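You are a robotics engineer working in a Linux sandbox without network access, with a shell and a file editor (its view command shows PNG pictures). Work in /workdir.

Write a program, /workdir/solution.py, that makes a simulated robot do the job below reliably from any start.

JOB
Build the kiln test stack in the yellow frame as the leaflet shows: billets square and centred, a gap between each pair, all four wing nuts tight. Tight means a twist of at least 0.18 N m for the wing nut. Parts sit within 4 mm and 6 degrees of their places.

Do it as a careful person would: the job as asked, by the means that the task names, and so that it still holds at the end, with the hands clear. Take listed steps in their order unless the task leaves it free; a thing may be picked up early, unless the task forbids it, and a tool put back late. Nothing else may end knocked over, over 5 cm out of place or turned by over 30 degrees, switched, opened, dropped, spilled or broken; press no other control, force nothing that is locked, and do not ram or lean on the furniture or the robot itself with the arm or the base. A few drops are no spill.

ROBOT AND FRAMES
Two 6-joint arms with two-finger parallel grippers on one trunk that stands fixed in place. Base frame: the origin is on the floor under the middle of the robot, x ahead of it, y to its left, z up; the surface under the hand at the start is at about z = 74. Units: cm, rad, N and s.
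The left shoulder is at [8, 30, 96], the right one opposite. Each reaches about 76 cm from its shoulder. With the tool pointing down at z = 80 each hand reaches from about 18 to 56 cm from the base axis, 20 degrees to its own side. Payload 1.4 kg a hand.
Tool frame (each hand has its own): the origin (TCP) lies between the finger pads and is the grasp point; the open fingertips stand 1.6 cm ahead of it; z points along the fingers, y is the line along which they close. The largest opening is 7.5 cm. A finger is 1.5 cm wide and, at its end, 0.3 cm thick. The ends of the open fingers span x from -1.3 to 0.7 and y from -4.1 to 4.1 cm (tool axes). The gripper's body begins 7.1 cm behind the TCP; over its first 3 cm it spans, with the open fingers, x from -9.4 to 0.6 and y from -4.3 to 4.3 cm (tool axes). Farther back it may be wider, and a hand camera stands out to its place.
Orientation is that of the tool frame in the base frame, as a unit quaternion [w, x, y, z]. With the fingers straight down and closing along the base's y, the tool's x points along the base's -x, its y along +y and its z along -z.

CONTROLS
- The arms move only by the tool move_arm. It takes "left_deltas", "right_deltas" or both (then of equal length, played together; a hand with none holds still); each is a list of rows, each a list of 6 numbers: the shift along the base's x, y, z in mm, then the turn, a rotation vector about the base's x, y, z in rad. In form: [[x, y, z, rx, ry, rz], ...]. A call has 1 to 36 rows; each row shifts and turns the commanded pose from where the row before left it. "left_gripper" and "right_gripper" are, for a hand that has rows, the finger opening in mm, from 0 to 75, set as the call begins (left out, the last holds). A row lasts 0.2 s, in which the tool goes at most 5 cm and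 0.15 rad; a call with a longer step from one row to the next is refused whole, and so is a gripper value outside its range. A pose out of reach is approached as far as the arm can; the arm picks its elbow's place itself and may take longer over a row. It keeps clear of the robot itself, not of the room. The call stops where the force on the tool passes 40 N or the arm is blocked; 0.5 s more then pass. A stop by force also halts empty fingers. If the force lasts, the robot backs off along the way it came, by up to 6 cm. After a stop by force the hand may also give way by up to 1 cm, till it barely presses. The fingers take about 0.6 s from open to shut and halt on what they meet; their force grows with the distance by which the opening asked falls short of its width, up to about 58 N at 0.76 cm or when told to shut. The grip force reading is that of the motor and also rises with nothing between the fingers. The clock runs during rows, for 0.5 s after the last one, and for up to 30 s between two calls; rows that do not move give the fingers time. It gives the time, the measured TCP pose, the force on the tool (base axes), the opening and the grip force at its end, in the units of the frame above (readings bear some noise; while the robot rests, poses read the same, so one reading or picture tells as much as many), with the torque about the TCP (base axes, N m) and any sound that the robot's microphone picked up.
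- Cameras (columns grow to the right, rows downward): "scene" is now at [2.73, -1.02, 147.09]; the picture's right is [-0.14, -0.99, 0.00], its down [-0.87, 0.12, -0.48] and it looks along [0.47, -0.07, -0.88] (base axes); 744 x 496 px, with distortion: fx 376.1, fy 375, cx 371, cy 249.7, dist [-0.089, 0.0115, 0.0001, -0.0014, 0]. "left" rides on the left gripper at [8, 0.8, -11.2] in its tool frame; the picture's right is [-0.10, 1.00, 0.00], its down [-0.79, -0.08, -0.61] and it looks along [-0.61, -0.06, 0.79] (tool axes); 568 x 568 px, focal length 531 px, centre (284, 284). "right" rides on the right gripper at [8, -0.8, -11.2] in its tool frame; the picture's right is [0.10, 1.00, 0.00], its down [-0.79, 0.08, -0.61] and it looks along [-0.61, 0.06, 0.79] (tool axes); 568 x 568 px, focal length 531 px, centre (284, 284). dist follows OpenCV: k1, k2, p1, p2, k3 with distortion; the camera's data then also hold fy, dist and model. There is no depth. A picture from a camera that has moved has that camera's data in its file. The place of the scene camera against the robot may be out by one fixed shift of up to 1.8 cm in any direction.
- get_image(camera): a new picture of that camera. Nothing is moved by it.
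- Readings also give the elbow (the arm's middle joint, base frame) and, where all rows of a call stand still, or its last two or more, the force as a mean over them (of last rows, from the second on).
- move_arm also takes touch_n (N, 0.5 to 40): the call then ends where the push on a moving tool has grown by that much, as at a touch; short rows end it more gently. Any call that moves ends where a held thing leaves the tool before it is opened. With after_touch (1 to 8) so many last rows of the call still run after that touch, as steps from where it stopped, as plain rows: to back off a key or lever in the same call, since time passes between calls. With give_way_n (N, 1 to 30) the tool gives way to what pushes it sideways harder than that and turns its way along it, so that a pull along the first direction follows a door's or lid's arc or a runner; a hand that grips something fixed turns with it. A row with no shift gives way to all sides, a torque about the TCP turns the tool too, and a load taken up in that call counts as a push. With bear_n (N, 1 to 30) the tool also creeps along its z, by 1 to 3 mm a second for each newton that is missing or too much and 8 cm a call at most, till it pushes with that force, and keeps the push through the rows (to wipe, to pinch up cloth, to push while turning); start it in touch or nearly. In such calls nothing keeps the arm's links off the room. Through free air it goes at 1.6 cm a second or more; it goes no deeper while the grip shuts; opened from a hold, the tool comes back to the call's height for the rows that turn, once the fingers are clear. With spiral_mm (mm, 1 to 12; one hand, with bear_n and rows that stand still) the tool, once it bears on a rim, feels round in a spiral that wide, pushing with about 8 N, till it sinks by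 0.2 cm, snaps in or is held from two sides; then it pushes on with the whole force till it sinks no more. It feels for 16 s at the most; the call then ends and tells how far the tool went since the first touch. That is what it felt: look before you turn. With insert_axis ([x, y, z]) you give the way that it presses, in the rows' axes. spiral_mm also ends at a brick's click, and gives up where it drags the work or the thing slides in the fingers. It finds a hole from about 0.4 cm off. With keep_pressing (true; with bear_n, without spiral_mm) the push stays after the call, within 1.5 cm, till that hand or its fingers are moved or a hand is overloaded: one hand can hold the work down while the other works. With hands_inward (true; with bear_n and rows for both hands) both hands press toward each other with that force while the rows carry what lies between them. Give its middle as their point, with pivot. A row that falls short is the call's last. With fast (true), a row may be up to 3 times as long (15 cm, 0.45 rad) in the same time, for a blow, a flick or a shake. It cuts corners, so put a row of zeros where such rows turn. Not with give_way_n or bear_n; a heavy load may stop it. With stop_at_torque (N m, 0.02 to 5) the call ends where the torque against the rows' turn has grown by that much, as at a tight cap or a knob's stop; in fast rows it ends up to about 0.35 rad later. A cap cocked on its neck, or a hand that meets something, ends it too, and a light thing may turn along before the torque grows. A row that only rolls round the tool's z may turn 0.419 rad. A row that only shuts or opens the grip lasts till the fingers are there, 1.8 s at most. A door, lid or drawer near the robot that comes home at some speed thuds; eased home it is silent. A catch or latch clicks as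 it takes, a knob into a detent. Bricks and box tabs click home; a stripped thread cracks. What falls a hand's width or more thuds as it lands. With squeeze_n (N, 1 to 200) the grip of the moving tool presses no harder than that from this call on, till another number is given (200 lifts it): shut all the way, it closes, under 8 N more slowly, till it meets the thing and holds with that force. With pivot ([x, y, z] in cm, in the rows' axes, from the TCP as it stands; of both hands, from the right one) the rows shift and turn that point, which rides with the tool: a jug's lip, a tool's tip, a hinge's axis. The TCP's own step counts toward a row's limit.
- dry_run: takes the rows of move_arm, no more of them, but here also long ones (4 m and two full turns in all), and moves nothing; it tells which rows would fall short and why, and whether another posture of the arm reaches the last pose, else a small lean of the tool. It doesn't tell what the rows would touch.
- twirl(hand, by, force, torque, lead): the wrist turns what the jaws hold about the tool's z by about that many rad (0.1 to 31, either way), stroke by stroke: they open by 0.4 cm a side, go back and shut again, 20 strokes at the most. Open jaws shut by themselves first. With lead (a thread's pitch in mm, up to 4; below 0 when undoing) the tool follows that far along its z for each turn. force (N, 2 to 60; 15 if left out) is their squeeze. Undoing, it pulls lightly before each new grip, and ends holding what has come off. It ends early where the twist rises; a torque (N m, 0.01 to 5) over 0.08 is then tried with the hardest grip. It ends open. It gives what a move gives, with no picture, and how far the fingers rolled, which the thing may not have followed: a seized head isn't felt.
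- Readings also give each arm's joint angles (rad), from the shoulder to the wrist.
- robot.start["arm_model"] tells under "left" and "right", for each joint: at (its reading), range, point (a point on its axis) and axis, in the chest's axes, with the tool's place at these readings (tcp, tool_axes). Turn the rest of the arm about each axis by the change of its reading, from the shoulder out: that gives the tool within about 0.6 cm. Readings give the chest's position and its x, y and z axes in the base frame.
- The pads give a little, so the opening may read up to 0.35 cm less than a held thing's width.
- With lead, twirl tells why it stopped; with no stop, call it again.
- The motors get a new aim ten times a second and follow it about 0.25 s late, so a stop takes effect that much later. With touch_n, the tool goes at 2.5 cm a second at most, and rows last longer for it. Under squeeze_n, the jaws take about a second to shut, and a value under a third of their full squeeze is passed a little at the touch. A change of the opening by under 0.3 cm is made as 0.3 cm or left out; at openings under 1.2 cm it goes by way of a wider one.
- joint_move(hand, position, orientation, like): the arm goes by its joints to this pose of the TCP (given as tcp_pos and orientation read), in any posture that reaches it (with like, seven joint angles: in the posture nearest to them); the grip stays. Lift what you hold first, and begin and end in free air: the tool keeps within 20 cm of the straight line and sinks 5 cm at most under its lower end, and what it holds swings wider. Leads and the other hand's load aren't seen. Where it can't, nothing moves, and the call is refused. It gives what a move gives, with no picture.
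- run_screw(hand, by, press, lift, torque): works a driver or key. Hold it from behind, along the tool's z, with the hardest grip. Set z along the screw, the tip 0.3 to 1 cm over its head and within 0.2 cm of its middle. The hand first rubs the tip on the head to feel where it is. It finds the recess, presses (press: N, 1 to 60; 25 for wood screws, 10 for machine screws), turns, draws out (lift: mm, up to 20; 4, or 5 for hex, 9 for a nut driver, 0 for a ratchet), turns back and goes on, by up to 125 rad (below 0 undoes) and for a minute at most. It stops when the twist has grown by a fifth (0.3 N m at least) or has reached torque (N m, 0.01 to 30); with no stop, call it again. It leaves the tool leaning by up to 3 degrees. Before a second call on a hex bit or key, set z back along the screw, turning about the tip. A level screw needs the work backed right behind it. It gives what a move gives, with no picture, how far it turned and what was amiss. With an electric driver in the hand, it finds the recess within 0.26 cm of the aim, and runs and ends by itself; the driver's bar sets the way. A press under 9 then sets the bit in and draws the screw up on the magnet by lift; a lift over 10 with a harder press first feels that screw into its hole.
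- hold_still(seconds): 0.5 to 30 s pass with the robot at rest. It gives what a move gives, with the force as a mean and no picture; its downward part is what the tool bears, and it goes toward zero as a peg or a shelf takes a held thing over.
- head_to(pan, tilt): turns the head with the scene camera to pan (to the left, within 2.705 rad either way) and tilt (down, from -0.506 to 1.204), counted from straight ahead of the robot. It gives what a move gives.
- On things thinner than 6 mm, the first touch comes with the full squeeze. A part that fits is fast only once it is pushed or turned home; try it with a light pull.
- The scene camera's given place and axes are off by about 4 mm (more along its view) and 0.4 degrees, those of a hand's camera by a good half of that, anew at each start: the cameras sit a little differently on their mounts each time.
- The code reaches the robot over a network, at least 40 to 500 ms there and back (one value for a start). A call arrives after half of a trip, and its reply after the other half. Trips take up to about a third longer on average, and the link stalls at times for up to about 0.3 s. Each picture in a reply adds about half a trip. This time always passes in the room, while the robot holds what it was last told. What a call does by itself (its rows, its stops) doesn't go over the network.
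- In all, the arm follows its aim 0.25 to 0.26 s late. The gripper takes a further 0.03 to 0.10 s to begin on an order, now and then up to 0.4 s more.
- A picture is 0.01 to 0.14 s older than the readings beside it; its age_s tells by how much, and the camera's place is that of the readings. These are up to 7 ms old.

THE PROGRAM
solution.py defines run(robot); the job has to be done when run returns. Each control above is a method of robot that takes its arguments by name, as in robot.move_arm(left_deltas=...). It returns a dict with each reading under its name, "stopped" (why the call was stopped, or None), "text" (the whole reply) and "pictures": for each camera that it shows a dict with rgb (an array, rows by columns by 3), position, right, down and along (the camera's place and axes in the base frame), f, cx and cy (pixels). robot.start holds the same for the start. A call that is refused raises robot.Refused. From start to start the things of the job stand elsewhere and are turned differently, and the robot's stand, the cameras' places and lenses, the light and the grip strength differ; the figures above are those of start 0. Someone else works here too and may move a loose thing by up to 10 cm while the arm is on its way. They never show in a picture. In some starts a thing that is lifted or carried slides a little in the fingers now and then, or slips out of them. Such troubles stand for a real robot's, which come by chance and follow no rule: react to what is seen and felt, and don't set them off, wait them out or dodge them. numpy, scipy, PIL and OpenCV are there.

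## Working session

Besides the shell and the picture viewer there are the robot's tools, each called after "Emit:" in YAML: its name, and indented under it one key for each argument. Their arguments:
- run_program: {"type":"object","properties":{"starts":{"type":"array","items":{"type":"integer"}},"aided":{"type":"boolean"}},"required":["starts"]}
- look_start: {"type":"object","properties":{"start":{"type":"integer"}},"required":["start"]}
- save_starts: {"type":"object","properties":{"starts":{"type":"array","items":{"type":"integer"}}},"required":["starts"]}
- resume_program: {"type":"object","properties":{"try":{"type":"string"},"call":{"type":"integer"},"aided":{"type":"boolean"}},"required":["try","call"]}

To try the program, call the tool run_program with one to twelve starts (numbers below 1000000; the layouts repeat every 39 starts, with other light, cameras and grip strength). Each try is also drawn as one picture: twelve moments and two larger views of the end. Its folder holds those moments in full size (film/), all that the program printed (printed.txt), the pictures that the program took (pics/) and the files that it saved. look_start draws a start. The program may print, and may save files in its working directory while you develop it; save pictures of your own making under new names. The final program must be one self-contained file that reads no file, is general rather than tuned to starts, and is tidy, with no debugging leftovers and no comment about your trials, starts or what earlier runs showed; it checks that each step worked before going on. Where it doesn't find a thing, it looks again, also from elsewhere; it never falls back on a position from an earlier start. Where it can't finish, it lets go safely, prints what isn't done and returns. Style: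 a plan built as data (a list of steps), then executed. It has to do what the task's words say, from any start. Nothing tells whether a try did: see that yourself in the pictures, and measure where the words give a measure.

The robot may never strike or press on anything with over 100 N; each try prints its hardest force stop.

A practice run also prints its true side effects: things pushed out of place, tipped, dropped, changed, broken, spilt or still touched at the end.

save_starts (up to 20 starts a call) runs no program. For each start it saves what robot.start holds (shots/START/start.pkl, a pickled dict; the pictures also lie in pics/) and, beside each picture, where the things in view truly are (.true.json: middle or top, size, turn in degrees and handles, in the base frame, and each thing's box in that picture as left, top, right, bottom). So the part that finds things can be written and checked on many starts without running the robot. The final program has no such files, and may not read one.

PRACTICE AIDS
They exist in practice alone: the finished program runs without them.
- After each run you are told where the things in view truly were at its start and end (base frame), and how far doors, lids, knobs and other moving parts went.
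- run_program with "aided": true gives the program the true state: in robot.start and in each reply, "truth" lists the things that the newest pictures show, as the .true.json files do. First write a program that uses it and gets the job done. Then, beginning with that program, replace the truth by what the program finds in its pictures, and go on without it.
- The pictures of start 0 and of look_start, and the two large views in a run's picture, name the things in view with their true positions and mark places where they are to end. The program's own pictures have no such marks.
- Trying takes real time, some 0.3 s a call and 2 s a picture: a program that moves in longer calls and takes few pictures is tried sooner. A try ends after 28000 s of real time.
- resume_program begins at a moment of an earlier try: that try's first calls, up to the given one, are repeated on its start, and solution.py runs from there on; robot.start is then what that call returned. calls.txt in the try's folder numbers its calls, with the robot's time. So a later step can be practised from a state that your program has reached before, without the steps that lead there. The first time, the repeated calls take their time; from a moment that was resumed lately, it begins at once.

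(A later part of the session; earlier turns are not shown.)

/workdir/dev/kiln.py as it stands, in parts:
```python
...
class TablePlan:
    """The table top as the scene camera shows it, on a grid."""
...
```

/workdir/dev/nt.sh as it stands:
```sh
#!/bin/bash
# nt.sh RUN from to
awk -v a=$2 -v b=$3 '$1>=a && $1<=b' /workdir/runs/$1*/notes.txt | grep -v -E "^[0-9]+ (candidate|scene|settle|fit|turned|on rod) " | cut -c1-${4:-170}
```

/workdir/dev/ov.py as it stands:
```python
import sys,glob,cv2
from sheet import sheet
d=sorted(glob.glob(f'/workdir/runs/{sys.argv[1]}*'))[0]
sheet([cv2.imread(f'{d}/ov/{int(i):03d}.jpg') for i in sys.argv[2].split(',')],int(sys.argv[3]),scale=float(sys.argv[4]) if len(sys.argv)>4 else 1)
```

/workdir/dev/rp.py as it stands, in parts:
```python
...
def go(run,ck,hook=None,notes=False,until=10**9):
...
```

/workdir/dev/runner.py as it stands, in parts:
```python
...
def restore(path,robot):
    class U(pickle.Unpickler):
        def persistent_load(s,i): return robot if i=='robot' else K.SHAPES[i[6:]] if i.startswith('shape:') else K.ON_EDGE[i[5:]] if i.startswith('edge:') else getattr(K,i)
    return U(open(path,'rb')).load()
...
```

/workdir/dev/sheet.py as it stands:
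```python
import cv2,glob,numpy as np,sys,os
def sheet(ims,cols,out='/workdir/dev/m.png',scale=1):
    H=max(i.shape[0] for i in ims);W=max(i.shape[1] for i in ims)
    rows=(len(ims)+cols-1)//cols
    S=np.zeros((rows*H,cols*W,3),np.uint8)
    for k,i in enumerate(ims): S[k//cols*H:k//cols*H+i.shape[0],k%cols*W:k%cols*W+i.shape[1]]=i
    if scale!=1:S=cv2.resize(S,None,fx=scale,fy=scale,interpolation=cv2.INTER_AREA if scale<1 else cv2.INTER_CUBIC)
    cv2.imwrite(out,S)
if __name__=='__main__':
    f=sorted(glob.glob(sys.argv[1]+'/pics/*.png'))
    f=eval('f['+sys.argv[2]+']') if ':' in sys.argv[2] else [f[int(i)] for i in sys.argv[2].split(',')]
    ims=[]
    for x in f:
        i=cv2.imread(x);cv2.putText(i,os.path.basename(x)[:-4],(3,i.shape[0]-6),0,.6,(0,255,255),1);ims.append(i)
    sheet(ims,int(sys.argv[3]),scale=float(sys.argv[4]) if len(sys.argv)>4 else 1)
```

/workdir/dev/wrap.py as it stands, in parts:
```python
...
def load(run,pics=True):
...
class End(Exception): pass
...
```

```bash
cd /workdir/runs; ../dev/nt.sh 044_start225 579 857 150 | grep -v -E " (held|dipped|closed|wrench|CHECK)" | head -120
```

```text
579 STEP 18 set on a wing nut
582 nut 0.44 (0.69 107) [56.37 -22.75 74.86] -179.50 89.56 17.00 <148>
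582 nut 0.38 none [55.25 -20.76 75.00] <149>
582 nut move right 1.99 [56.46 -22.75 74.86] False 0.78 [48.27 -25.01 74.86] 1.56
584 found nut False [56.46 -22.75 74.86] -178.69 <150>
584 TROUBLE set on a wing nut the nut isn't where it was
589 survey ((nut [46.50 -34.90] 0) (nut [28.60 -52.40] 0) (nut [55.10 -20.60] 0)) <151>
591 nut 0.38 none [55.06 -20.58 75.00] <152>
591 nut 0.38 none [55.06 -20.58 75.00] <153>
593 nut 0.49 (0.67 103) [56.64 -22.72 74.86] -177.96 90.01 14.25 <154>
593 nut 0.38 none [55.06 -20.58 75.00] <155>
593 nut move right 4.25 [56.67 -22.72 74.86] False 0.78 [46.28 -20.95 74.86] 1.57
595 found nut False [56.67 -22.72 74.86] -178.05 <156>
595 TROUBLE set on a wing nut the nut isn't where it was
600 survey ((nut [46.50 -34.90] 0) (nut [28.60 -52.30] 0) (nut [55.10 -20.50] 0)) <157>
602 nut 0.38 none [32.27 -5.81 87.00] <158>
602 nut 0.38 none [32.27 -5.81 87.00] <159>
604 nut 0.38 none [24.07 -5.80 74.60] <160>
608 nut 0.62 (0.87 186) [28.62 -53.51 74.00] 153.40 0.00 -0.00 <161>
608 nut 0.38 none [28.59 -52.32 75.00] <162>
610 nut 0.38 none [55.05 -20.54 75.00] <163>
610 nut 0.38 none [55.05 -20.54 75.00] <164>
612 nut 0.38 none [55.05 -20.54 75.00] <165>
612 nut 0.38 none [55.05 -20.54 75.00] <166>
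614 nut 0.52 (0.69 125) [56.41 -23.14 74.85] 174.29 82.71 11.84 <167>
614 nut 0.38 none [55.05 -20.54 75.00] <168>
616 nut 0.60 (0.86 187) [47.67 -35.11 74.86] -81.52 90.23 3.57 <169>
616 nut 0.38 none [46.52 -34.89 75.00] <170>
616 nut move right 5.53 [47.69 -35.11 74.86] False -0.80 [48.03 -36.43 74.25] 0.30
618 found nut True [47.67 -35.10 74.86] -82.43 <171>
622 reached [0.05 0.01 0.02 | 0.0 -0.9 0.3] [-1.50 0.00 2.20]
628 set down [-0.03 -0.12 -0.07 | -0.1 0.1 -0.8] [-0.50 -0.50 0.70]
631 nut 0.57 (0.89 223) [47.95 -36.41 74.00] 19.37 -0.00 -0.00 <174>
631 nut move right 1.01 [47.95 -36.41 74.00] True 0.15 [24.07 1.20 90.30] 0.00
634 found nut True [47.96 -36.46 74.00] 19.31 <175>
658 STEP 19 run down a wing nut
689 STEP 20 set on a wing nut
689 nut move right 2.87 [56.31 -23.13 74.85] False 0.78 [48.77 -24.48 74.85] 1.42
691 found nut False [56.31 -23.13 74.85] 174.80 <183>
691 TROUBLE set on a wing nut the nut isn't where it was
696 survey ((nut [28.60 -52.30] 0) (nut [55.00 -20.50] 0)) <184>
698 nut 0.51 (0.70 126) [56.25 -22.87 74.85] 174.62 83.18 12.12 <185>
698 nut 0.38 none [55.05 -20.54 75.00] <186>
700 nut 0.62 (0.89 192) [28.64 -53.53 74.00] 153.35 0.00 0.00 <187>
700 nut 0.38 none [28.57 -52.35 75.00] <188>
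700 nut move right 2.93 [56.12 -22.86 74.85] False 0.78 [47.91 -31.17 74.85] 1.43
702 found nut False [56.12 -22.86 74.85] 175.15 <189>
702 TROUBLE set on a wing nut the nut isn't where it was
707 survey ((nut [28.60 -52.30] 0) (nut [55.00 -20.50] 0)) <190>
709 nut 0.38 none [32.27 -5.81 87.00] <191>
709 nut 0.38 none [32.27 -5.81 87.00] <192>
711 nut 0.42 (0.66 117) [24.51 -2.42 75.77] -88.46 114.69 -2.31 <193>
713 nut 0.38 none [55.04 -20.52 75.00] <194>
713 nut 0.38 none [55.04 -20.52 75.00] <195>
715 nut 0.38 none [55.04 -20.52 75.00] <196>
715 nut 0.38 none [55.04 -20.52 75.00] <197>
717 nut 0.45 (0.67 114) [56.37 -22.85 74.86] 173.89 87.01 18.67 <198>
717 nut 0.38 none [55.04 -20.52 75.00] <199>
717 nut move right 4.01 [56.19 -22.86 74.86] False 0.78 [48.88 -36.03 74.85] 1.45
719 found nut False [56.19 -22.86 74.86] 175.15 <200>
719 TROUBLE set on a wing nut the nut isn't where it was
724 survey ((nut [28.60 -52.40] 0) (nut [55.00 -20.50] 0)) <201>
726 nut 0.38 none [32.27 -5.81 87.00] <202>
726 nut 0.38 none [32.27 -5.81 87.00] <203>
730 nut 0.38 none [24.07 -5.80 74.60] <204>
734 nut 0.61 (0.83 178) [28.62 -53.54 74.00] 153.34 0.00 0.00 <205>
734 nut 0.38 none [28.59 -52.35 75.00] <206>
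736 nut 0.38 none [55.03 -20.53 75.00] <207>
736 nut 0.38 none [55.03 -20.53 75.00] <208>
738 nut 0.38 none [55.03 -20.53 75.00] <209>
738 nut 0.38 none [55.03 -20.53 75.00] <210>
740 nut 0.53 (0.69 129) [56.42 -22.86 74.85] 174.49 82.99 9.85 <211>
740 nut 0.38 none [55.03 -20.53 75.00] <212>
740 nut move right 5.20 [56.42 -22.86 74.85] False 0.78 [50.70 -27.24 74.85] 1.43
742 found nut False [56.42 -22.86 74.85] 174.55 <213>
742 TROUBLE set on a wing nut the nut isn't where it was
747 survey ((nut [28.60 -52.20] 0) (nut [55.00 -20.50] 0)) <214>
749 nut 0.38 none [32.27 -5.81 87.00] <215>
749 nut 0.38 none [32.27 -5.81 87.00] <216>
751 nut 0.38 none [24.07 -5.80 74.60] <217>
753 nut 0.57 (0.92 207) [28.62 -53.49 74.00] 153.62 0.00 -0.00 <218>
753 nut 0.38 none [28.57 -52.23 75.00] <219>
755 nut 0.38 none [55.02 -20.50 75.00] <220>
755 nut 0.38 none [55.02 -20.50 75.00] <221>
757 nut 0.38 none [55.02 -20.50 75.00] <222>
757 nut 0.38 none [55.02 -20.50 75.00] <223>
759 nut 0.41 (0.68 93) [56.61 -22.70 74.86] -179.07 87.72 -0.40 <224>
759 nut 0.38 none [55.02 -20.50 75.00] <225>
759 nut move right 1.35 [28.63 -53.50 74.00] True 0.30 [40.46 -12.81 90.30] 0.00
761 found nut True [28.63 -53.60 74.00] 153.46 <226>
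781 STEP 21 run down a wing nut
819 STEP 22 set on a wing nut
819 nut move right 2.51 [56.52 -22.68 74.86] False 0.78 [49.94 -30.28 74.86] 1.50
821 found nut False [56.52 -22.68 74.86] -177.84 <233>
821 TROUBLE set on a wing nut the nut isn't where it was
826 survey ((nut [55.00 -20.50] 0)) <234>
828 nut 0.46 (0.68 102) [56.52 -22.73 74.86] 179.51 90.11 13.55 <235>
828 nut 0.38 none [55.03 -20.48 75.00] <236>
828 nut move right 3.20 [56.43 -22.72 74.86] False 0.78 [48.72 -18.13 74.86] 1.57
830 found nut False [56.43 -22.72 74.86] 179.47 <237>
830 TROUBLE set on a wing nut the nut isn't where it was
835 survey ((nut [55.00 -20.50] 0)) <238>
837 nut 0.38 none [32.27 -5.81 87.00] <239>
837 nut 0.38 none [32.27 -5.81 87.00] <240>
839 nut 0.38 none [24.07 -5.80 74.60] <241>
842 nut 0.38 none [55.03 -20.53 75.00] <242>
842 nut 0.38 none [55.03 -20.53 75.00] <243>
844 nut 0.38 none [55.03 -20.53 75.00] <244>
844 nut 0.38 none [55.03 -20.53 75.00] <245>
846 nut 0.50 (0.66 87) [57.10 -22.74 74.86] 177.24 87.47 -14.74 <246>
846 nut 0.38 none [55.03 -20.53 75.00] <247>
846 TROUBLE set on a wing nut the wing nut can't be taken as it lies
851 survey ((nut [57.10 -22.70] 178)) <248>
851 TROUBLE set on a wing nut the wing nut can't be taken as it lies
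852 survey ((nut [57.10 -22.70] 178)) <249>
852 TROUBLE set on a wing nut the wing nut can't be taken as it lies
853 survey ((nut [57.10 -22.70] 178)) <250>
853 TROUBLE set on a wing nut the wing nut can't be taken as it lies
854 survey ((nut [57.10 -22.70] 178)) <251>
854 TROUBLE set on a wing nut the wing nut can't be taken as it lies
```

```bash
cd /workdir/dev; python3 ov.py 044_start225 151,148,150,248 2 0.9; ../dev/nt.sh 044_start225 0 100 220 | grep -E "survey|TROUBLE|searched|examined"
```

```text
7 survey ((bar [51.50 -14.70] 87) (sticker [41.70 35.60] 92) (sticker [40.40 -30.60] 90) (green [24.50 -23.40] 0) (bar [46.70 -12.60] 90) (blue [26.80 -40.70] 0) (sticker [58.80 28.00] 171) (red [26.20 -32.60] 5) (green 
77 TROUBLE lay a red billet there is no room for the fingers at the red
83 survey ((red [35.50 -4.40] -92) (bar [51.50 -14.80] 87) (sticker [40.40 -30.60] 90) (sticker [41.70 35.60] 92) (red [26.20 -32.70] 5) (blue [26.80 -40.70] 0) (green [24.50 -23.40] 0) (bar [46.70 -12.60] 90) (sticker [
86 TROUBLE lay a red billet the red isn't where it was
96 survey ((bar [51.50 -14.80] 87) (sticker [40.40 -30.60] 90) (red [26.20 -32.60] 5) (sticker [41.70 35.60] 92) (green [24.50 28.00] -1) (blue [26.80 -40.70] 0) (green [24.50 -23.40] 0) (bar [46.70 -12.60] 90) (sticker 
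```

View /workdir/dev/m.png

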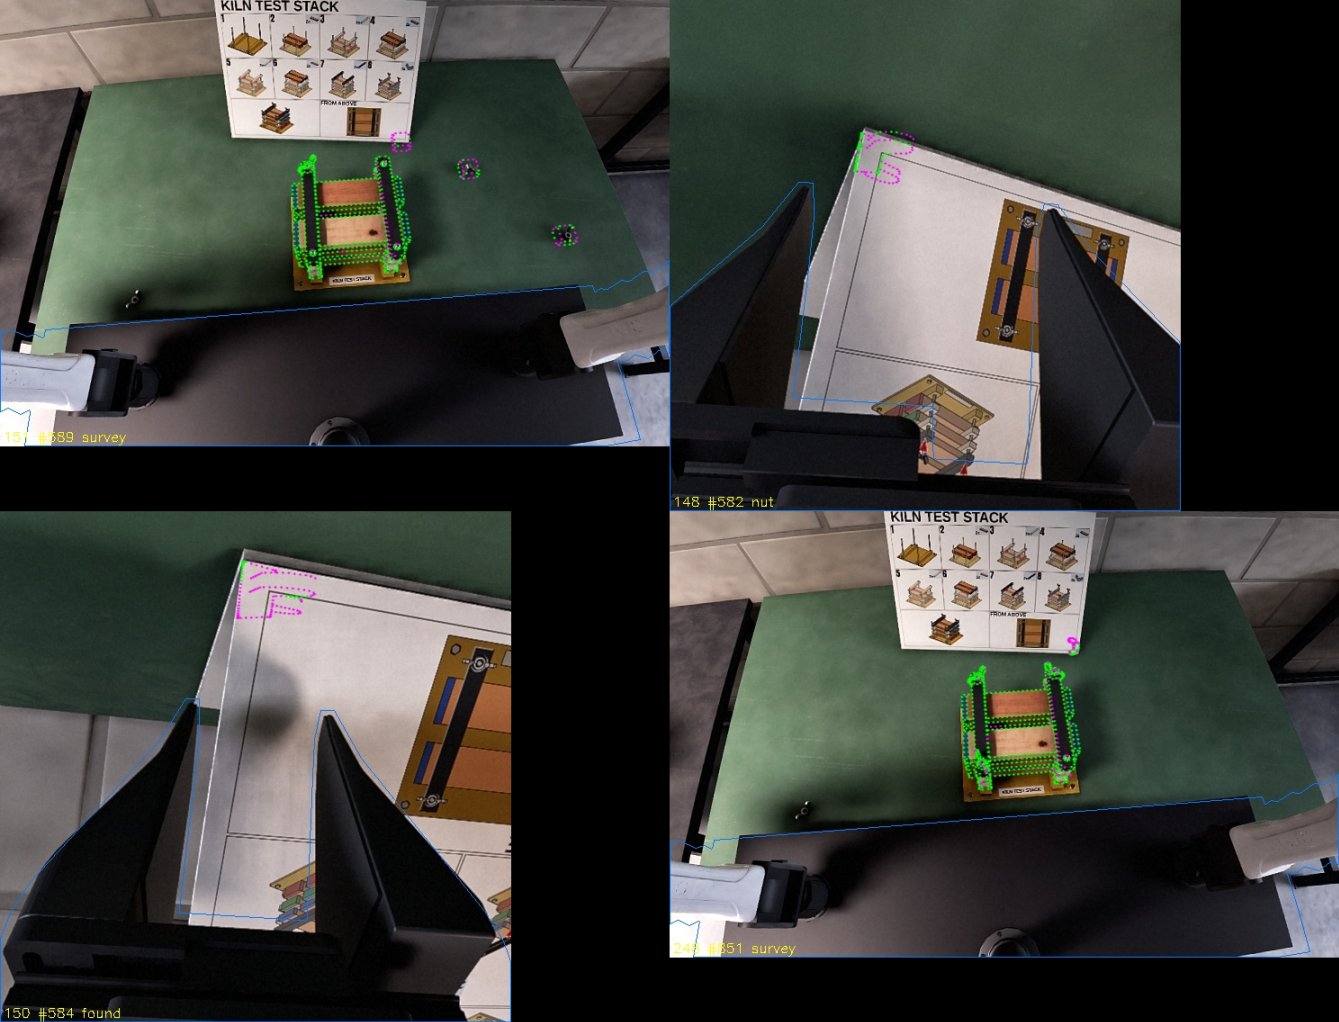

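```bash
cd /workdir; cat src/d_finding.py; cat dev/rp.py
```

```text
# ---------------------------------------------------------------- finding things by colour

def between(value, low, high, soft=0.05):
    return np.clip(np.minimum(value - low, high - value) / (2 * soft) + 0.5, 0, 1)


def materials(view):
    """For each material a picture of how much each pixel looks like it, from 0 to 1."""
    if view.materials:
        return view.materials
    tone = np.log(cv2.GaussianBlur(view.rgb, (0, 0), 0.9) + 4)
    light, red, blue = tone[..., 1], tone[..., 0] - tone[..., 1], tone[..., 2] - tone[..., 1]
    green = -(red + blue) / 2
    mat = (green > 0.08) & (red < 0.05) & (blue < 0.05) & (view.hidden == 0)
    usual = np.median(green[mat]) if mat.sum() > 2000 else 0.2
    share = cv2.GaussianBlur(mat.astype(np.float32), (0, 0), 20)
    level = np.median(light[mat]) if mat.sum() > 2000 else np.median(light) - 0.3
    light = light - (cv2.GaussianBlur(light * mat, (0, 0), 20) + 0.02 * level) / (share + 0.02)
    view.materials = {
        "table": between(green, 0.5 * usual, 5, 0.03) * between(red, -2, 0.1),
        "yellow": between(red, 0.1, 0.7) * between(blue, -5, -0.68),
        "wood": between(red, 0.1, 0.72) * between(blue, -0.62, -0.08) * between(light, 0.0, 5, 0.1),
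        "red": between(red - 0.5 * np.abs(blue), 0.6, 5),
        "green": between(green, usual + 0.1, 5) * between(red, -3, 0.05),
        "blue": between(red, -3, 0.1) * between(blue, 0.28, 5),
        "sticker": between(red, -0.03, 0.29) * between(blue, -0.2, 0.09) * between(light, 0.35, 5, 0.15),
        "paper": between(red, -0.11, 0.3) * between(tone[..., 1] - level, -0.3, 5, 0.15),
        "bar": between(red, -0.13, 0.32) * between(blue, -0.05, 0.45) * between(light, -5, -0.1, 0.15),
    }
    return view.materials


def patterns(kind):
    """Patches (material, weight, x, y, length, width) that make up a thing's top face."""
    if kind == "frame":
        length, width = 2 * PLATE[0], 2 * PLATE[1]
        return [("yellow", 1.0, 0, 0, length, width)] + [
            ("yellow", -0.25, x, y, dx, dy) for s in (-1, 1)
            for x, y, dx, dy in ((s * (length / 2 + 1.5), 0, 2, width), (0, s * (width / 2 + 1.5), length, 2))]
    if kind == "leaflet":
        return [("paper", 0.5, 1, 0, 2, 42), ("paper", 0.5, 5, 0, 10, 46), ("paper", -0.8, -1.5, 0, 2, 42)]
    if kind in ("sticker", "bar"):
        length, width = STRIP
        return [(kind, 1.0, 0, 0, length, width - 0.4)] + [
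            patch for s in (-1, 1) for patch in ((kind, -0.4, 0, s * (width / 2 + 1.8), length, 1.0),
                                                 (kind, -0.1, s * (length / 2 + 1.0), 0, 1.5, width))]
    length, width = BILLET
    return [("wood", 0.5, 0, 0, length - 2, width - 0.4)] + [
        (kind, 0.35, s * (length / 2 - PAINT / 2), 0, PAINT, width - 0.6) for s in (-1, 1)]


def candidates(view, kind, top, area, count, yaws, cell=0.25, known=()):
    """Likely places (score, x, y, yaw) of a thing whose top face lies level at height top.

    area is (x, y, radius). The picture is warped to a plan view for each yaw and the
    thing's patches are summed over it."""
    looks = materials(view)
    size = 2 * int((area[2] + 14) / cell) + 1
    line = (np.arange(size) - size // 2) * cell
    gx, gy = np.meshgrid(line, line)
    ground = np.dstack([gx + area[0], gy + area[1], np.full_like(gx, top)])
    pixels, seen = view.project(ground), view.shows(ground, 0)
    parts = patterns(kind)
    free = view.covered_by(known) == 0
    plans = {name: np.where(seen, interpolate((looks[name] * free).astype(np.float32), pixels), np.float32(0.3))
             for name in {part[0] for part in parts}}
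    best, best_yaw = np.full((size, size), -1, np.float32), np.zeros((size, size))
    for yaw in yaws:
        warp = cv2.getRotationMatrix2D((size // 2, size // 2), np.degrees(yaw), 1)
        turned = {name: cv2.warpAffine(plan, warp, (size, size)) for name, plan in plans.items()}
        score = np.zeros((size, size), np.float32)
        for name, weight, x, y, length, width in parts:
            mean = cv2.blur(turned[name], (int(length / cell) | 1, int(width / cell) | 1))
            score += weight * np.roll(mean, (-round(y / cell), -round(x / cell)), (0, 1))
        score = cv2.warpAffine(score, warp, (size, size), flags=cv2.WARP_INVERSE_MAP | cv2.INTER_LINEAR)
        best_yaw[score > best] = yaw
        best = np.maximum(best, score)
    best[np.hypot(gx, gy) > area[2]] = -1
    found = []
    for _ in range(count):
        at = np.unravel_index(best.argmax(), best.shape)
        x, y, yaw = gx[at], gy[at], best_yaw[at]
        found.append((float(best[at]), x + area[0], y + area[1], yaw))
        along, across = (gx - x) * np.cos(yaw) + (gy - y) * np.sin(yaw), (gy - y) * np.cos(yaw) - (gx - x) * np.sin(yaw)
        best[(np.abs(along) < 14) & (np.abs(across) < (2.2 if kind in ("sticker", "bar") else 4.5))] = -1
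    return found


def overlaps(thing, others):
    middles = carry(thing.T, part_spheres(thing)[:, :3])
    return any(other.distance(middles).min() < 0.2 for other in others if other.kind != "leaflet")


YAWS = np.arange(0, np.pi, np.pi / 60)


def flat_guesses(view, kind, count, known, area):
    """Parts of a kind that may lie flat on the table, by colour and then by edges: (merit, support, part)."""
    guesses = []
    for score, x, y, yaw in candidates(view, kind, TABLE + HEIGHT[kind], area, count, YAWS, 1 / 3, known):
        if score > (0.35 if kind in ("sticker", "bar") else 0.55):
            part = Thing(kind, flat(x, y, TABLE + HEIGHT[kind] / 2, yaw))
            support, points = Fit([view], [part], {part: sliding(part, 1.0, 0.4, 0.04)}, known, spacing=3).best(3, 0.85).support()
            note("candidate", kind, score, support, points, part.T)
            if points > 30 and score + support > 1.28:
                guesses.append((support + 0.5 * score, support, part))
    return guesses


def tumbling(part, eye, size):
    """Covariance of a part that may lie anyhow, its distance from the eye being least sure."""
    ray = np.r_[unit(part.T[:3, 3] - eye), 0, 0, 0]
    return size ** 2 * (sliding(part, 1.0, 0.5, 0.06) + np.outer(ray, ray) * 2.5 ** 2 + spinning(part, 0.24, 0) + spinning(part, 0.13, 1))


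def is_borne(part, things, slack):
    """Whether a part rests on the table or on some of the things, rather than in the air or under the table."""
    spheres = part_spheres(part)
    gap = clearance(carry(part.T, spheres[:, :3]), spheres[:, 3], [thing for thing in things if thing.kind != "leaflet"])
    return lowest_of(part.T, corners_of(part)) > TABLE - slack and gap < slack


def fallen_guesses(view, kind, count, known, area):
    """Like flat_guesses, for a part that may lie on its edge, aslant or on other things."""
    guesses, eye = [], view.T[:3, 3]
    paper = [thing for thing in known if thing.kind == "leaflet"]
    for top in TABLE + HEIGHT[kind] + np.array([1, 5, 10]):
        for (score, x, y, yaw), shape in itertools.product(candidates(view, kind, top, area, count, YAWS, 1 / 3, paper), (SHAPES[kind], ON_EDGE[kind])):
            part = Thing(kind, flat(x, y, top - shape.boxes[0, 1, 2], yaw), shape)
            if score > 0.25 and not any(other.kind == kind and norm(np.subtract(*view.project(np.array([other.T[:3, 3], part.T[:3, 3]])))) < 6 for other in known):
                support, points = Fit([view], [part], {part: tumbling(part, eye, 1)}, known, spacing=3).best(5, 0.92).support()
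                note("fallen", kind, is_on_edge(part), score, support, points, part.T[:3, 3], np.degrees(turn_vector(flat(0, 0, 0, -yaw_of(part.T))[:3, :3] @ part.T[:3, :3])))
                part.fallen = True
                if points > 60 and score + support > 1.2 and is_borne(part, known, 0.04 * norm(part.T[:3, 3] - eye)):
                    guesses.append((support + 0.5 * score - 0.04, support, part))
    return guesses


def likeness(view, kind, known):
    """How much each pixel looks like a part of a kind, from -1 to 1. What known things cover tells less."""
    looks = materials(view)
    own = looks[kind] if kind in ("sticker", "bar") else np.maximum(looks[kind], looks["wood"])
    own = np.where(view.covered_by([thing for thing in known if thing.kind != "frame"]) > 0, own - 0.7, 2 * own - 1)
    return cv2.GaussianBlur(own.astype(np.float32), (0, 0), 1.0)


def skin(half):
    """Points spread over the faces of a box, and for each the normal times its share of the area."""
    lines = [(np.arange(count) + 0.5) / count * 2 - 1 for count in (16, 4, 3)]
    points, normals = [], []
    for axis, side in itertools.product(range(3), (-1, 1)):
        face = list(itertools.product(*lines[:axis], [side], *lines[axis + 1:]))
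        points += face
        normals += [side * np.eye(3)[axis] * half.prod() / half[axis] / len(face)] * len(face)
    return np.array(points) * half, np.array(normals)


def cover_colours(part, views, known):
    """Moves a part till its silhouettes cover as much of its colours, and as little else, as they can."""
    random, maps = np.random.default_rng(0), [likeness(view, part.kind, known) for view in views]
    body, normals = skin(part.shape.boxes[0, 1])
    mean, doubt = np.zeros(6), tumbling(part, views[0].T[:3, 3], 1.4)
    for _ in range(16):
        twists = random.multivariate_normal(mean, doubt, 300)
        turns = (Rotation.from_rotvec(twists[:, 3:]).as_matrix() @ part.T[:3, :3]).swapaxes(1, 2)
        points = body @ turns + (part.T[:3, 3] + twists[:, :3])[:, None]
        scores = -20 * np.maximum(TABLE - points[..., 2].min(1), 0)
        for view, own in zip(views, maps):
            rays = points - view.T[:3, 3]
            areas = np.abs((normals @ turns * rays).sum(2)) / np.linalg.norm(rays, axis=2) ** 3 * norm(part.T[:3, 3] - view.T[:3, 3]) ** 2
            scores += (areas * view.shows(points) * look_up(own, view.project(points))).sum(1)
        best = twists[np.argsort(-scores)[:30]]
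        mean, doubt = best.mean(0), 0.3 * doubt + np.cov(best.T)
    part.T = nudged(part.T, mean)


def locate(part, views, known):
    """Fits a part that may lie anyhow to several views at once. Gives the support and the part as found."""
    results = []
    for shape, roll in [(SHAPES[part.kind], roll) for roll in (0, 0.45, -0.45)] + [(ON_EDGE[part.kind], 0)]:
        guess, cameras = Thing(part.kind, flat(*part.T[:3, 3], yaw_of(part.T)) @ pose(R=turn(X * roll)), shape), [view.T for view in views]
        cover_colours(guess, views, known)
        doubt = spread(0.4, 0.035) + sliding(guess, 0.8, 0, 0) + spinning(guess, 0.1, 0)
        fit = Fit(views, [guess], {guess: doubt, **{view: spread(0.08, 0.001) for view in views}}, known, spacing=4).best(7, 0.9)
        for view, T in zip(views, cameras):
            view.T = T
        note("located", part.kind, is_on_edge(guess), roll, fit.support(), guess.T[:3, 3], np.degrees(turn_vector(flat(0, 0, 0, -yaw_of(guess.T))[:3, :3] @ guess.T[:3, :3])))
        results.append((fit.support()[0] * is_borne(guess, known, 0.7), guess))
    support, guess = max(results, key=lambda result: result[0])
    quarters = round(tip_of(guess.T) / (np.pi / 2))
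    on_edge = is_on_edge(guess) != bool(quarters % 2)
    found = Thing(part.kind, guess.T @ pose(R=turn(-X * quarters * np.pi / 2)), ON_EDGE[part.kind] if on_edge else None)
    found.fallen = on_edge or np.abs(carry(found.T, corners_of(found))[::2, 2] - TABLE).max() > 0.45
    if not found.fallen:
        found.T = flat(*found.T[:2, 3], TABLE + HEIGHT[part.kind] / 2, yaw_of(found.T))
    return support, found


class TablePlan:
    """The table top as the scene camera shows it, on a grid."""

    CELL = 0.25

    def __init__(self, view, known, table=None):
        self.view = view
        gx, gy = np.meshgrid(np.arange(12, 95, self.CELL), np.arange(-95, 95, self.CELL), indexing="ij")
        self.ground = np.dstack([gx, gy, np.full_like(gx, TABLE)])
        covered = cv2.dilate(view.covered_by(known), np.ones((5, 5), np.uint8)) | cv2.dilate(view.hidden, np.ones((7, 7), np.uint8))
        pixels = view.project(self.ground)
        self.colours = interpolate(view.smooth, pixels)
        self.seen = view.shows(self.ground, 0) & (look_up(covered, pixels) == 0)
        self.low, self.high = self.extent(pixels, table)

    def extent(self, pixels, table):
        """The corners of the green top. With those from an earlier view, a mat on a nearby table is left out."""
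        green = self.seen & (interpolate(materials(self.view)["table"].astype(np.float32), pixels) > 0.5)
        green = cv2.morphologyEx(green.astype(np.uint8), cv2.MORPH_OPEN, np.ones((9, 9), np.uint8))
        _, labels, stats, _ = cv2.connectedComponentsWithStats(green)
        pieces = 1 + np.flatnonzero(stats[1:, cv2.CC_STAT_AREA] * self.CELL ** 2 > 60)
        points = self.ground[np.isin(labels, pieces)][:, :2]
        if table:
            points = np.vstack([points[np.abs(points[:, 1] - (table.low[1] + table.high[1]) / 2) < 72], table.low, table.high])
        return points.min(0), points.max(0)

    def on_table(self, points, margin=0.0):
        return ((points[..., :2] > self.low + margin) & (points[..., :2] < self.high - margin)).all(-1)

    def mean(self, values, where, size):
        window = (int(size / self.CELL) | 1,) * 2
        share = cv2.blur(where.astype(np.float32), window)
        return cv2.blur((values * where).astype(np.float32), window) / np.maximum(share, 1e-3)

    def spots(self):
        """Small spots that stand out from the table around them: (score, place), the best first."""
        seen = self.seen & self.on_table(self.ground, 1.0)
        tone = np.log(self.colours + 6)
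        change = np.zeros_like(tone)
        plain = seen
        for _ in range(2):
            change = tone - np.dstack([self.mean(tone[..., i], plain, 7) for i in range(3)])
            plain = seen & (np.abs(change).max(2) < 0.2)
        bright = np.maximum(change[..., 0], 2 * (change[..., 0] - change[..., 1]))
        odd = np.clip(bright / 0.4 - 0.4, 0, 1) + 0.3 * np.clip(-change[..., 1] / 0.3 - 0.5, 0, 1)
        odd *= seen & (self.mean(plain, seen, 7) > 0.3)
        inner, outer = (self.mean(odd, np.ones_like(seen), size) * size ** 2 for size in (4, 9))
        score = inner - 0.6 * (outer - inner)
        found = []
        while len(found) < 8 and score.max() > 0.4:
            at = np.unravel_index(score.argmax(), score.shape)
            near = np.linalg.norm(self.ground - self.ground[at], axis=2)
            middle = np.average(self.ground[near < 3], 0, odd[near < 3])
            found.append((float(score[at]), self.view.on_level(self.view.project(middle), TABLE + 1.0)[0]))
            score[near < 3.5] = 0
        return found


def find_leaflet(view, frame):
    """The leaflet, which leans back from its foot behind the frame."""
    x, y, _ = frame.T[:3, 3]
    score, x, y, _ = candidates(view, "leaflet", TABLE, (x + 26, y, 15), 1, [0.0], cell=0.5)[0]
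    leaflet = Thing("leaflet", pose((x, y, TABLE), turn(Y * 0.4)), Shape(boxes=[((0, -21, 0), (0.1, 21, 30.5))]))
    fit = Fit([view], [leaflet], {leaflet: spread((0.4, 4, 0), (0, 0.02, 0.015))}, [frame], spacing=3).best(8, 0.85)
    note("leaflet", score, fit.support(), leaflet.T[:3, 3] - (x, y, TABLE), turn_vector(leaflet.T[:3, :3]))
    leaflet.shape = Shape(boxes=[((-0.3, -21.5, 0), (2, 21.5, 31.5))])
    return leaflet if score > 0.2 else None


"""replays a run from a checkpoint: rp.go(run, ck, hook)"""
from dbg import *
from wrap import *
import runner as R, re
def go(run,ck,hook=None,notes=False,until=10**9):
    d=glob.glob(f'/workdir/runs/{run}*')[0]
    n=int(re.search(r'CHECKPOINT %s call (\d+)'%ck,open(d+'/notes.txt').read()).group(1)) if ck is not None else 0
    rb=Replay(d,n); rb.L=rb.L[:until]
    room=R.restore(d+f'/ck_{ck}.pkl',rb) if ck is not None else K.Room(rb)
    if notes: K.note=lambda *v,**k: print(rb.n,' '.join(R.fmt(x) for x in v)[:150])
    if hook: hook(room,rb)
    try:
        for step in K.make_plan()[(ck+1 if ck is not None else 0):]:
            if not K.carry_out(room,*step): break
    except End as e: print(e)
    return room
```

```bash
cd /workdir/dev; grep -h -E "^[0-9]+ leaflet" ../runs/04[34]*/notes.txt | cut -c1-120; python3 - <<'E'
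from rp import *
room=R.restore('/workdir/runs/044_start225/ck_0.pkl',None)
print(room.leaflet.T.round(2) if room.leaflet else None, room.frame.T[:3,3])
E
grep -n "class View" -A75 ../src/c_vision.py | head -110
```

```text
3 leaflet 0.83 (0.89 126) [0.40 -0.02 -0.00] [-0.00 0.41 0.01]
3 leaflet 0.83 (0.89 183) [0.38 -0.09 0.00] [-0.00 0.42 0.02]
3 leaflet 0.81 (0.89 202) [0.57 1.11 0.00] [-0.00 0.41 0.02]
3 leaflet 0.80 (0.92 220) [0.30 0.99 0.00] [0.01 0.43 -0.04]
3 leaflet 0.82 (0.97 233) [-0.02 1.38 0.00] [-0.00 0.45 0.02]
3 leaflet 0.72 (0.90 209) [1.14 -8.28 0.00] [-0.01 0.43 0.06]
3 leaflet 0.65 (0.91 206) [-0.06 8.63 0.00] [-0.02 0.41 0.07]
3 leaflet 0.59 (0.89 202) [-0.02 0.39 0.00] [-0.01 0.41 0.03]
3 leaflet 0.85 (0.87 217) [0.24 -0.17 0.00] [0.00 0.42 -0.00]
3 leaflet 0.70 (0.95 233) [0.95 -5.91 0.00] [-0.01 0.45 0.07]
3 leaflet 0.57 (0.89 193) [0.85 10.64 0.00] [0.01 0.39 -0.07]
3 leaflet 0.88 (0.90 225) [0.17 0.55 0.00] [-0.00 0.43 0.00]
3 leaflet 0.86 (0.87 181) [-0.21 0.06 0.00] [0.00 0.43 -0.02]
3 leaflet 0.76 (0.89 151) [0.05 3.44 -0.00] [-0.01 0.41 0.04]
3 leaflet 0.74 (0.86 149) [0.06 -0.51 -0.00] [-0.01 0.40 0.05]
3 leaflet 0.65 (0.77 109) [0.27 0.00 -0.00] [-0.01 0.39 0.04]
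3 leaflet 0.82 (0.89 133) [0.30 0.32 -0.00] [-0.00 0.42 0.00]
3 leaflet 0.79 (0.91 205) [0.58 0.79 0.00] [0.01 0.44 -0.03]
3 leaflet 0.56 (0.53 117) [-0.06 0.31 -0.00] [-0.00 0.37 0.01]
3 leaflet 0.82 (0.91 189) [0.41 0.65 0.00] [-0.01 0.42 0.03]
3 leaflet 0.79 (0.92 219) [0.40 -0.20 0.00] [-0.01 0.43 0.03]
3 leaflet 0.77 (0.91 156) [0.01 -0.28 -0.00] [-0.01 0.41 0.04]
3 leaflet 0.83 (0.92 217) [0.31 1.66 0.00] [0.00 0.44 -0.01]
3 leaflet 0.85 (0.88 122) [0.10 -4.83 -0.00] [0.00 0.41 -0.02]
[[ 0.93 -0.01  0.37 57.21]
 [ 0.01  1.    0.   -2.5 ]
 [-0.37 -0.    0.93 74.  ]
 [ 0.    0.    0.    1.  ]] [32.27 -5.81 74.  ]
3:class View:
4-    """A picture with the pose of its camera and a mask of what the robot hides in it."""
5-
6-    def __init__(self, picture):
7-        self.rgb = np.asarray(picture["rgb"], np.float32)
8-        axes = np.array([picture["right"], picture["down"], picture["along"]]).T
9-        self.T = pose(picture["position"], Rotation.from_matrix(axes).as_matrix())
10-        self.focal = np.array([picture["f"], picture.get("fy", picture["f"])])
11-        self.centre = np.array([picture["cx"], picture["cy"]]) - 0.5
12-        self.dist = np.array(picture.get("dist", np.zeros(5)), float)
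13-        self.hidden = np.zeros(self.rgb.shape[:2], np.uint8)
14-        self.smooth = cv2.GaussianBlur(self.rgb, (0, 0), 0.7)
15-        self.floor = 0.15 * float(np.percentile(self.rgb, 90))
16-        self.edge_maps, self.materials = {}, {}
17-
18-    def project(self, points):
19-        local = carry(inverse(self.T), points)
20-        xy = local[..., :2] / np.maximum(local[..., 2:], 0.5)
21-        if self.dist.any():
22-            k1, k2, p1, p2, k3 = self.dist
23-            x, y = xy[..., 0], xy[..., 1]
24-            r2 = np.minimum(x * x + y * y, 2.5)
25-            radial = 1 + r2 * (k1 + r2 * (k2 + r2 * k3))
26-            xy = np.stack([x * radial + 2 * p1 * x * y + p2 * (r2 + 2 * x * x),
27-                           y * radial + p1 * (r2 + 2 * y * y) + 2 * p2 * x * y], -1)
28-        return xy * self.focal + self.centre
29-
30-    def rays(self, pixels):
31-        xy = (np.asarray(pixels, float).reshape(-1, 1, 2) - self.centre) / self.focal
32-        xy = cv2.undistortPoints(xy, np.eye(3), self.dist).reshape(-1, 2)
33-        return np.c_[xy, np.ones(len(xy))] @ self.T[:3, :3].T
34-
35-    def on_level(self, pixels, z):
36-        rays, eye = self.rays(pixels), self.T[:3, 3]
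37-        return eye + rays * ((z - eye[2]) / np.minimum(rays[:, 2:], -1e-3))
38-
39-    def shows(self, points, margin=3):
40-        pixels = self.project(points)
41-        limit = np.array(self.hidden.shape[::-1]) - 1 - margin
42-        inside = ((pixels >= margin) & (pixels <= limit)).all(-1)
43-        inside &= (points - self.T[:3, 3]) @ self.T[:3, 2] > 2
44-        return inside & (look_up(self.hidden, pixels) == 0)
45-
46-    def paint(self, mask, corners):
47-        """Marks in a mask what the convex body with these corners covers."""
48-        if ((corners - self.T[:3, 3]) @ self.T[:3, 2]).max() > 1:
49-            cv2.fillConvexPoly(mask, cv2.convexHull(np.rint(self.project(corners)).astype(np.int32)), 1)
50-
51-    def covered_by(self, things):
52-        """A mask of what some things cover."""
53-        mask = np.zeros_like(self.hidden)
54-        for thing in things:
55-            for solid in thing.shape.solids:
56-                self.paint(mask, carry(thing.T, list(itertools.product(*solid.T))))
57-        return mask
58-
59-    def pixel_motion(self, points):
60-        """How the pixels of these points move as the points move (N x 2 x 3)."""
61-        here = self.project(points)
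62-        return np.stack([(self.project(points + 0.01 * axis) - here) / 0.01 for axis in (X, Y, Z)], -1)
63-
64-    def edge_map(self, blur):
65-        """Edge direction as a doubled angle, scaled from 0 (no edge) to 1 (clear edge)."""
66-        if blur not in self.edge_maps:
67-            if blur == 0:
68-                tone = np.log(self.smooth + self.floor)
69-                gx, gy = (cv2.Sobel(tone, cv2.CV_32F, *order, scale=0.125) for order in ((1, 0), (0, 1)))
70-                xx, yy, xy = (gx * gx).sum(2), (gy * gy).sum(2), (gx * gy).sum(2)
71-                found = np.dstack([xx - yy, 2 * xy]) / (xx + yy + 0.07 ** 2)[..., None]
72-                found[self.hidden > 0] = 0
73-            else:
74-                found = cv2.GaussianBlur(self.edge_map(0), (0, 0), blur)
75-            self.edge_maps[blur] = found
76-        return self.edge_maps[blur]
77-
78-
```

```bash
cd /workdir/dev; grep -h -E "^[0-9]+ nut 0\.[0-9]+ \(" ../runs/04[0234]*/notes.txt | grep -v none | awk '{gsub(/[()\[\]]/,""); print $3,$4,$5,$6,$7,$8}' | sort -k2,2n | awk '$2<0.80' | column -c 160; grep -h -E "^[0-9]+ nut 0\.[0-9]+ \(" ../runs/04[0234]*/notes.txt | wc -l; python3 - <<'E'
from rp import *
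s,L=load('044_start225')
room=R.restore('/workdir/runs/044_start225/ck_0.pkl',None)
o=K.TablePlan.spots
def sp(self):
    r=o(self); print([(round(a,1),b[:2].round(0).tolist()) for a,b in r]); return r
K.TablePlan.spots=sp
go('044_start225',None,until=8)
go('044_start225',21,until=838)
E
```

```text
333
[(6.2, [47.0, -35.0]), (4.3, [29.0, -52.0]), (3.5, [35.0, 36.0]), (3.1, [22.0, 9.0]), (2.6, [37.0, 22.0]), (2.4, [36.0, 9.0]), (2.3, [55.0, -21.0]), (2.0, [23.0, 37.0])]
[(6.2, [47.0, -35.0]), (4.3, [29.0, -52.0]), (3.5, [35.0, 36.0]), (3.1, [22.0, 9.0]), (2.6, [37.0, 22.0]), (2.4, [36.0, 9.0]), (2.3, [55.0, -21.0]), (2.0, [23.0, 37.0])]
[(6.2, [47.0, -35.0]), (4.3, [29.0, -53.0]), (3.4, [35.0, 36.0]), (3.1, [37.0, 22.0]), (2.6, [21.0, 8.0]), (2.5, [23.0, 37.0]), (2.1, [55.0, -21.0]), (2.0, [36.0, 9.0])]
[(6.2, [47.0, -35.0]), (4.3, [29.0, -52.0]), (3.5, [35.0, 36.0]), (3.1, [22.0, 9.0]), (2.4, [36.0, 9.0]), (2.3, [55.0, -21.0]), (2.0, [23.0, 37.0]), (1.3, [21.0, -28.0])]
[(6.2, [47.0, -35.0]), (4.3, [29.0, -53.0]), (3.4, [35.0, 36.0]), (2.6, [21.0, 8.0]), (2.5, [23.0, 37.0]), (2.1, [55.0, -21.0]), (2.0, [36.0, 9.0]), (1.4, [24.0, -28.0])]
[(6.5, [47.0, -35.0]), (4.1, [29.0, -52.0]), (3.5, [35.0, 36.0]), (2.6, [21.0, 8.0]), (2.6, [23.0, 37.0]), (2.3, [55.0, -21.0]), (1.8, [36.0, 9.0]), (1.0, [22.0, 42.0])]
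[(6.2, [47.0, -35.0]), (4.3, [29.0, -52.0]), (3.5, [35.0, 36.0]), (3.1, [22.0, 9.0]), (2.4, [36.0, 9.0]), (2.3, [55.0, -21.0]), (2.0, [23.0, 37.0]), (1.3, [21.0, -28.0])]
[(6.2, [47.0, -35.0]), (4.3, [29.0, -53.0]), (3.4, [35.0, 36.0]), (2.6, [21.0, 8.0]), (2.5, [23.0, 37.0]), (2.1, [55.0, -21.0]), (2.0, [36.0, 9.0]), (1.4, [24.0, -28.0])]
[(6.5, [47.0, -35.0]), (4.1, [29.0, -52.0]), (3.5, [35.0, 36.0]), (2.6, [21.0, 8.0]), (2.6, [23.0, 37.0]), (2.3, [55.0, -21.0]), (1.8, [36.0, 9.0]), (1.0, [22.0, 42.0])]
end of log at move_arm
set on a wing nut: the nut isn't where it was
[(2.3, [55.0, -20.0]), (1.6, [27.0, -19.0]), (1.5, [23.0, 37.0]), (1.0, [26.0, 7.0]), (1.0, [55.0, -19.0]), (0.9, [22.0, 41.0]), (0.8, [20.0, 21.0]), (0.8, [47.0, -19.0])]
[(2.3, [55.0, -20.0]), (1.6, [27.0, -19.0]), (1.5, [23.0, 37.0]), (1.0, [26.0, 7.0]), (1.0, [55.0, -19.0]), (0.9, [22.0, 41.0]), (0.8, [20.0, 21.0]), (0.8, [47.0, -19.0])]
set on a wing nut: the nut isn't where it was
[(2.3, [55.0, -21.0]), (1.6, [23.0, 37.0]), (1.6, [27.0, -19.0]), (1.0, [55.0, -19.0]), (0.9, [26.0, 7.0]), (0.8, [22.0, 41.0]), (0.7, [20.0, -2.0]), (0.7, [47.0, -19.0])]
[(2.3, [55.0, -21.0]), (1.6, [23.0, 37.0]), (1.6, [27.0, -19.0]), (1.0, [55.0, -19.0]), (0.9, [26.0, 7.0]), (0.8, [22.0, 41.0]), (0.7, [20.0, -2.0]), (0.7, [47.0, -19.0])]
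end of log at get_imagebash: column: command not found
```

```bash
cd /workdir/dev; grep -E "^[0-9]+ nut 0\.[0-9]+ \(" ../runs/04[0234]*/notes.txt | grep -v none | awk '{gsub(/[()\[\]]/,""); sub(/.*start/,"",$1); sub(/\/notes.txt/,"",$1); print $1,$3,$4,$5,$6,$7,$8}' | sort -k3,3n | awk '$3<0.82 && $1!~/^225/' | paste - - ; cat > lf.py <<'E'
from rp import *
import sys,glob,pickle
from multiprocessing import Pool
cv2.setNumThreads(1)
class Rb:
    def __init__(s,start): s.start=start
def one(run):
    out=[]
    got={}
    o=K.find_leaflet
    def f(view,frame):
        got['v']=view,frame; raise End('')
    K.find_leaflet=f
    import io,contextlib
    with contextlib.redirect_stdout(io.StringIO()): go(run,None,until=8)
    K.find_leaflet=o
    view,frame=got['v']
    pickle.dump((view,frame.T),open(f'/tmp/lf_{os.path.basename(run)}.pkl','wb'))
if __name__=='__main__':
    runs=[os.path.basename(r) for r in sorted(glob.glob('/workdir/runs/04[034]*'))]
    with Pool(4) as p: p.map(one,runs)
E
nproc; free -g | head -2; python3 lf.py; ls /tmp/lf_* | wc -l; grep -n "def best" -A28 ../src/c_vision.py
```

```text
201:624 0.13 0.15 24 35.21 -51.71 74.86	203:794 0.11 0.15 35 24.62 89.67 75.26
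203:613 0.10 0.16 28 33.56 -67.38 74.86	203:858 0.12 0.17 25 56.08 -64.44 74.86
206:692 0.10 0.18 23 55.66 -46.55 75.08	200:755 0.16 0.19 30 39.85 51.94 75.09
203:373 0.14 0.19 33 54.00 14.91 74.00	203:569 0.14 0.21 36 54.38 -64.31 74.86
203:604 0.22 0.21 40 37.60 -33.83 74.96	203:604 0.19 0.23 52 34.87 -33.75 74.86
205:536 0.14 0.23 40 36.55 -49.79 75.09	203:576 0.19 0.25 45 36.73 -33.77 74.89
203:583 0.13 0.25 47 53.07 -63.68 75.03	203:642 0.12 0.25 53 38.48 -68.40 75.10
204:595 0.14 0.25 30 17.61 -58.05 74.86	207:1302 0.13 0.26 37 39.45 -50.16 75.13
203:576 0.19 0.27 50 37.04 -33.41 75.16	200:626 0.13 0.28 52 53.80 42.05 74.86
203:514 0.20 0.28 63 38.59 23.60 75.07	203:596 0.13 0.28 57 51.94 70.14 75.17
203:794 0.21 0.28 76 25.80 84.60 74.86	203:807 0.32 0.28 59 52.06 75.98 75.10
207:1241 0.27 0.28 53 40.78 40.95 74.00	204:465 0.24 0.29 64 34.90 29.78 74.86
204:521 0.12 0.29 65 33.29 -57.35 75.12	201:767 0.14 0.30 51 46.65 -54.12 74.00
200:829 0.19 0.31 66 52.70 -34.64 74.00	203:803 0.30 0.31 59 54.90 74.50 74.86
204:338 0.28 0.32 72 49.83 30.54 74.86	205:628 0.16 0.32 60 20.92 -52.07 74.86
207:1423 0.15 0.32 64 47.36 -52.28 75.12	205:482 0.19 0.33 79 27.39 41.59 75.06
200:1031 0.27 0.34 81 31.02 -36.12 75.09	206:505 0.24 0.35 68 31.40 41.80 74.00
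203:805 0.16 0.36 85 51.99 72.13 74.99	206:387 0.24 0.36 68 47.46 45.41 74.00
206:560 0.17 0.36 75 38.05 -40.99 74.86	201:415 0.24 0.37 88 35.86 34.89 74.86
201:539 0.23 0.37 71 44.73 39.01 74.86	203:792 0.17 0.37 85 24.37 90.15 74.86
207:1087 0.23 0.38 75 39.36 36.16 74.00	203:592 0.28 0.40 83 52.12 72.13 75.18
205:366 0.30 0.40 83 26.14 41.73 75.07	200:813 0.17 0.42 75 56.25 -36.95 74.00
203:807 0.28 0.43 88 51.85 74.11 74.00	200:992 0.17 0.45 92 23.17 -38.89 74.00
203:803 0.36 0.45 93 50.59 73.56 74.92	203:848 0.39 0.47 96 25.47 47.49 75.15
203:592 0.37 0.50 107 52.20 73.97 75.09	203:594 0.36 0.50 104 50.39 72.07 74.86
203:792 0.34 0.50 115 22.34 91.52 74.86	203:805 0.30 0.50 118 52.16 72.25 74.85
203:807 0.40 0.50 98 51.99 78.21 75.07	203:817 0.42 0.50 121 24.15 44.43 74.86
203:836 0.35 0.50 94 28.40 44.79 74.86	203:594 0.37 0.54 110 50.92 72.61 74.86
203:817 0.39 0.54 120 26.19 47.60 75.06	203:817 0.43 0.55 115 22.34 45.77 74.86
203:848 0.35 0.55 120 28.27 44.63 74.86	203:596 0.33 0.56 107 53.53 67.88 75.15
203:836 0.44 0.56 130 26.15 45.08 74.86	203:848 0.46 0.56 120 26.03 44.72 74.86
203:31 0.42 0.67 126 57.26 -65.85 74.00	211:617 0.44 0.67 91 47.83 -18.17 89.68
220:773 0.41 0.67 101 28.40 -15.27 75.46	211:643 0.41 0.72 105 47.42 -17.61 89.66
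215:831 0.41 0.72 70 26.71 -47.96 74.00	226:667 0.50 0.72 158 36.40 33.49 74.86
212:471 0.49 0.74 164 28.19 30.66 74.86	217:602 0.55 0.74 161 31.48 -49.74 74.85
227:636 0.57 0.74 195 26.85 14.48 74.00	208:371 0.55 0.75 190 28.14 19.05 74.00
212:755 0.55 0.75 199 30.42 -58.17 74.00	228:790 0.57 0.75 166 38.23 -56.52 74.85
209:576 0.55 0.77 206 43.27 40.23 74.00	221:514 0.56 0.77 195 38.84 42.01 74.00
222:379 0.55 0.77 171 36.98 40.05 74.85	230:642 0.62 0.77 213 29.59 -41.15 74.00
205:628 0.56 0.78 162 19.85 -54.20 74.86	207:1423 0.62 0.78 173 48.75 -53.81 74.86
210:498 0.49 0.78 178 53.28 29.03 74.00	227:620 0.57 0.78 180 35.83 31.74 74.86
230:611 0.53 0.78 170 31.54 -42.40 74.86	208:509 0.62 0.79 204 27.12 38.16 74.00
210:959 0.63 0.79 204 40.23 -63.14 74.86	215:395 0.48 0.79 180 52.11 34.03 74.00
215:472 0.47 0.79 179 52.56 34.36 74.00	215:855 0.59 0.79 192 33.76 -44.31 74.00
221:685 0.65 0.79 215 32.69 37.99 74.00	222:704 0.61 0.79 195 33.04 -39.87 74.00
229:466 0.55 0.79 185 34.30 40.46 74.00	15:113 0.56 0.80 212 36.00 -64.85 74.00
205:645 0.69 0.80 211 22.68 -53.25 74.00	208:494 0.50 0.80 177 26.07 38.33 74.86
210:660 0.59 0.80 211 30.06 1.49 74.00	200:626 0.55 0.81 183 54.05 42.67 74.00
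200:861 0.67 0.81 193 55.19 -37.27 74.00	203:628 0.55 0.81 220 31.98 -64.21 74.86
204:609 0.62 0.81 228 24.69 -60.93 74.00	210:975 0.69 0.81 215 39.22 -63.84 74.00
216:524 0.59 0.81 204 29.22 56.59 74.00	226:682 0.61 0.81 211 34.89 6.51 74.00
229:554 0.54 0.81 229 51.04 -49.29 74.00	242:717 0.55 0.81 212 30.78 -67.31 74.00
2
               total        used        free      shared  buff/cache   available
Mem:               3           0           2           0           0           3
32
248:    def best(self, starts, enough, *things):
249-        """Searches and refines from up to so many starts, till the support is enough. Keeps the best."""
250-        random, root = np.random.default_rng(0), np.linalg.cholesky(self.prior)
251-        results = []
252-        for start in range(starts):
253-            for node, T in zip(self.nodes, self.start):
254-                node.T = T
255-            if start:
256-                self.move(root @ random.normal(0, 1, len(root)))
257-            support, _ = self.search(3).refine().support(*things)
258-            surprise = norm(np.linalg.solve(root, self.moved())) ** 2
259-            results.append((support - 0.002 * surprise, [node.T for node in self.nodes], self.matched, self.covariance))
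260-            if results[-1][0] > enough:
261-                break
262-        _, poses, self.matched, self.covariance = max(results, key=lambda result: result[0])
263-        for node, T in zip(self.nodes, poses):
264-            node.T = T
265-        return self
266-
267-    def support(self, *things):
268-        """The share of the expected edge points that were found, and how many that is.
269-
270-        The long edges of a part that has slid along itself still fit, so its ends must show too.
271-        Edges that the fit has moved out of sight are still expected."""
272-        things = things or self.things
273-        found, expected, found_across, expected_across = sum(self.matched[thing] for thing in things)
274-        expected, expected_across = np.maximum((expected, expected_across), 0.85 * sum(self.due[thing] for thing in things))
275-        return min(found / max(expected, 1), 0.25 + (found_across + 3) / (expected_across + 3)), int(found)
276-
```

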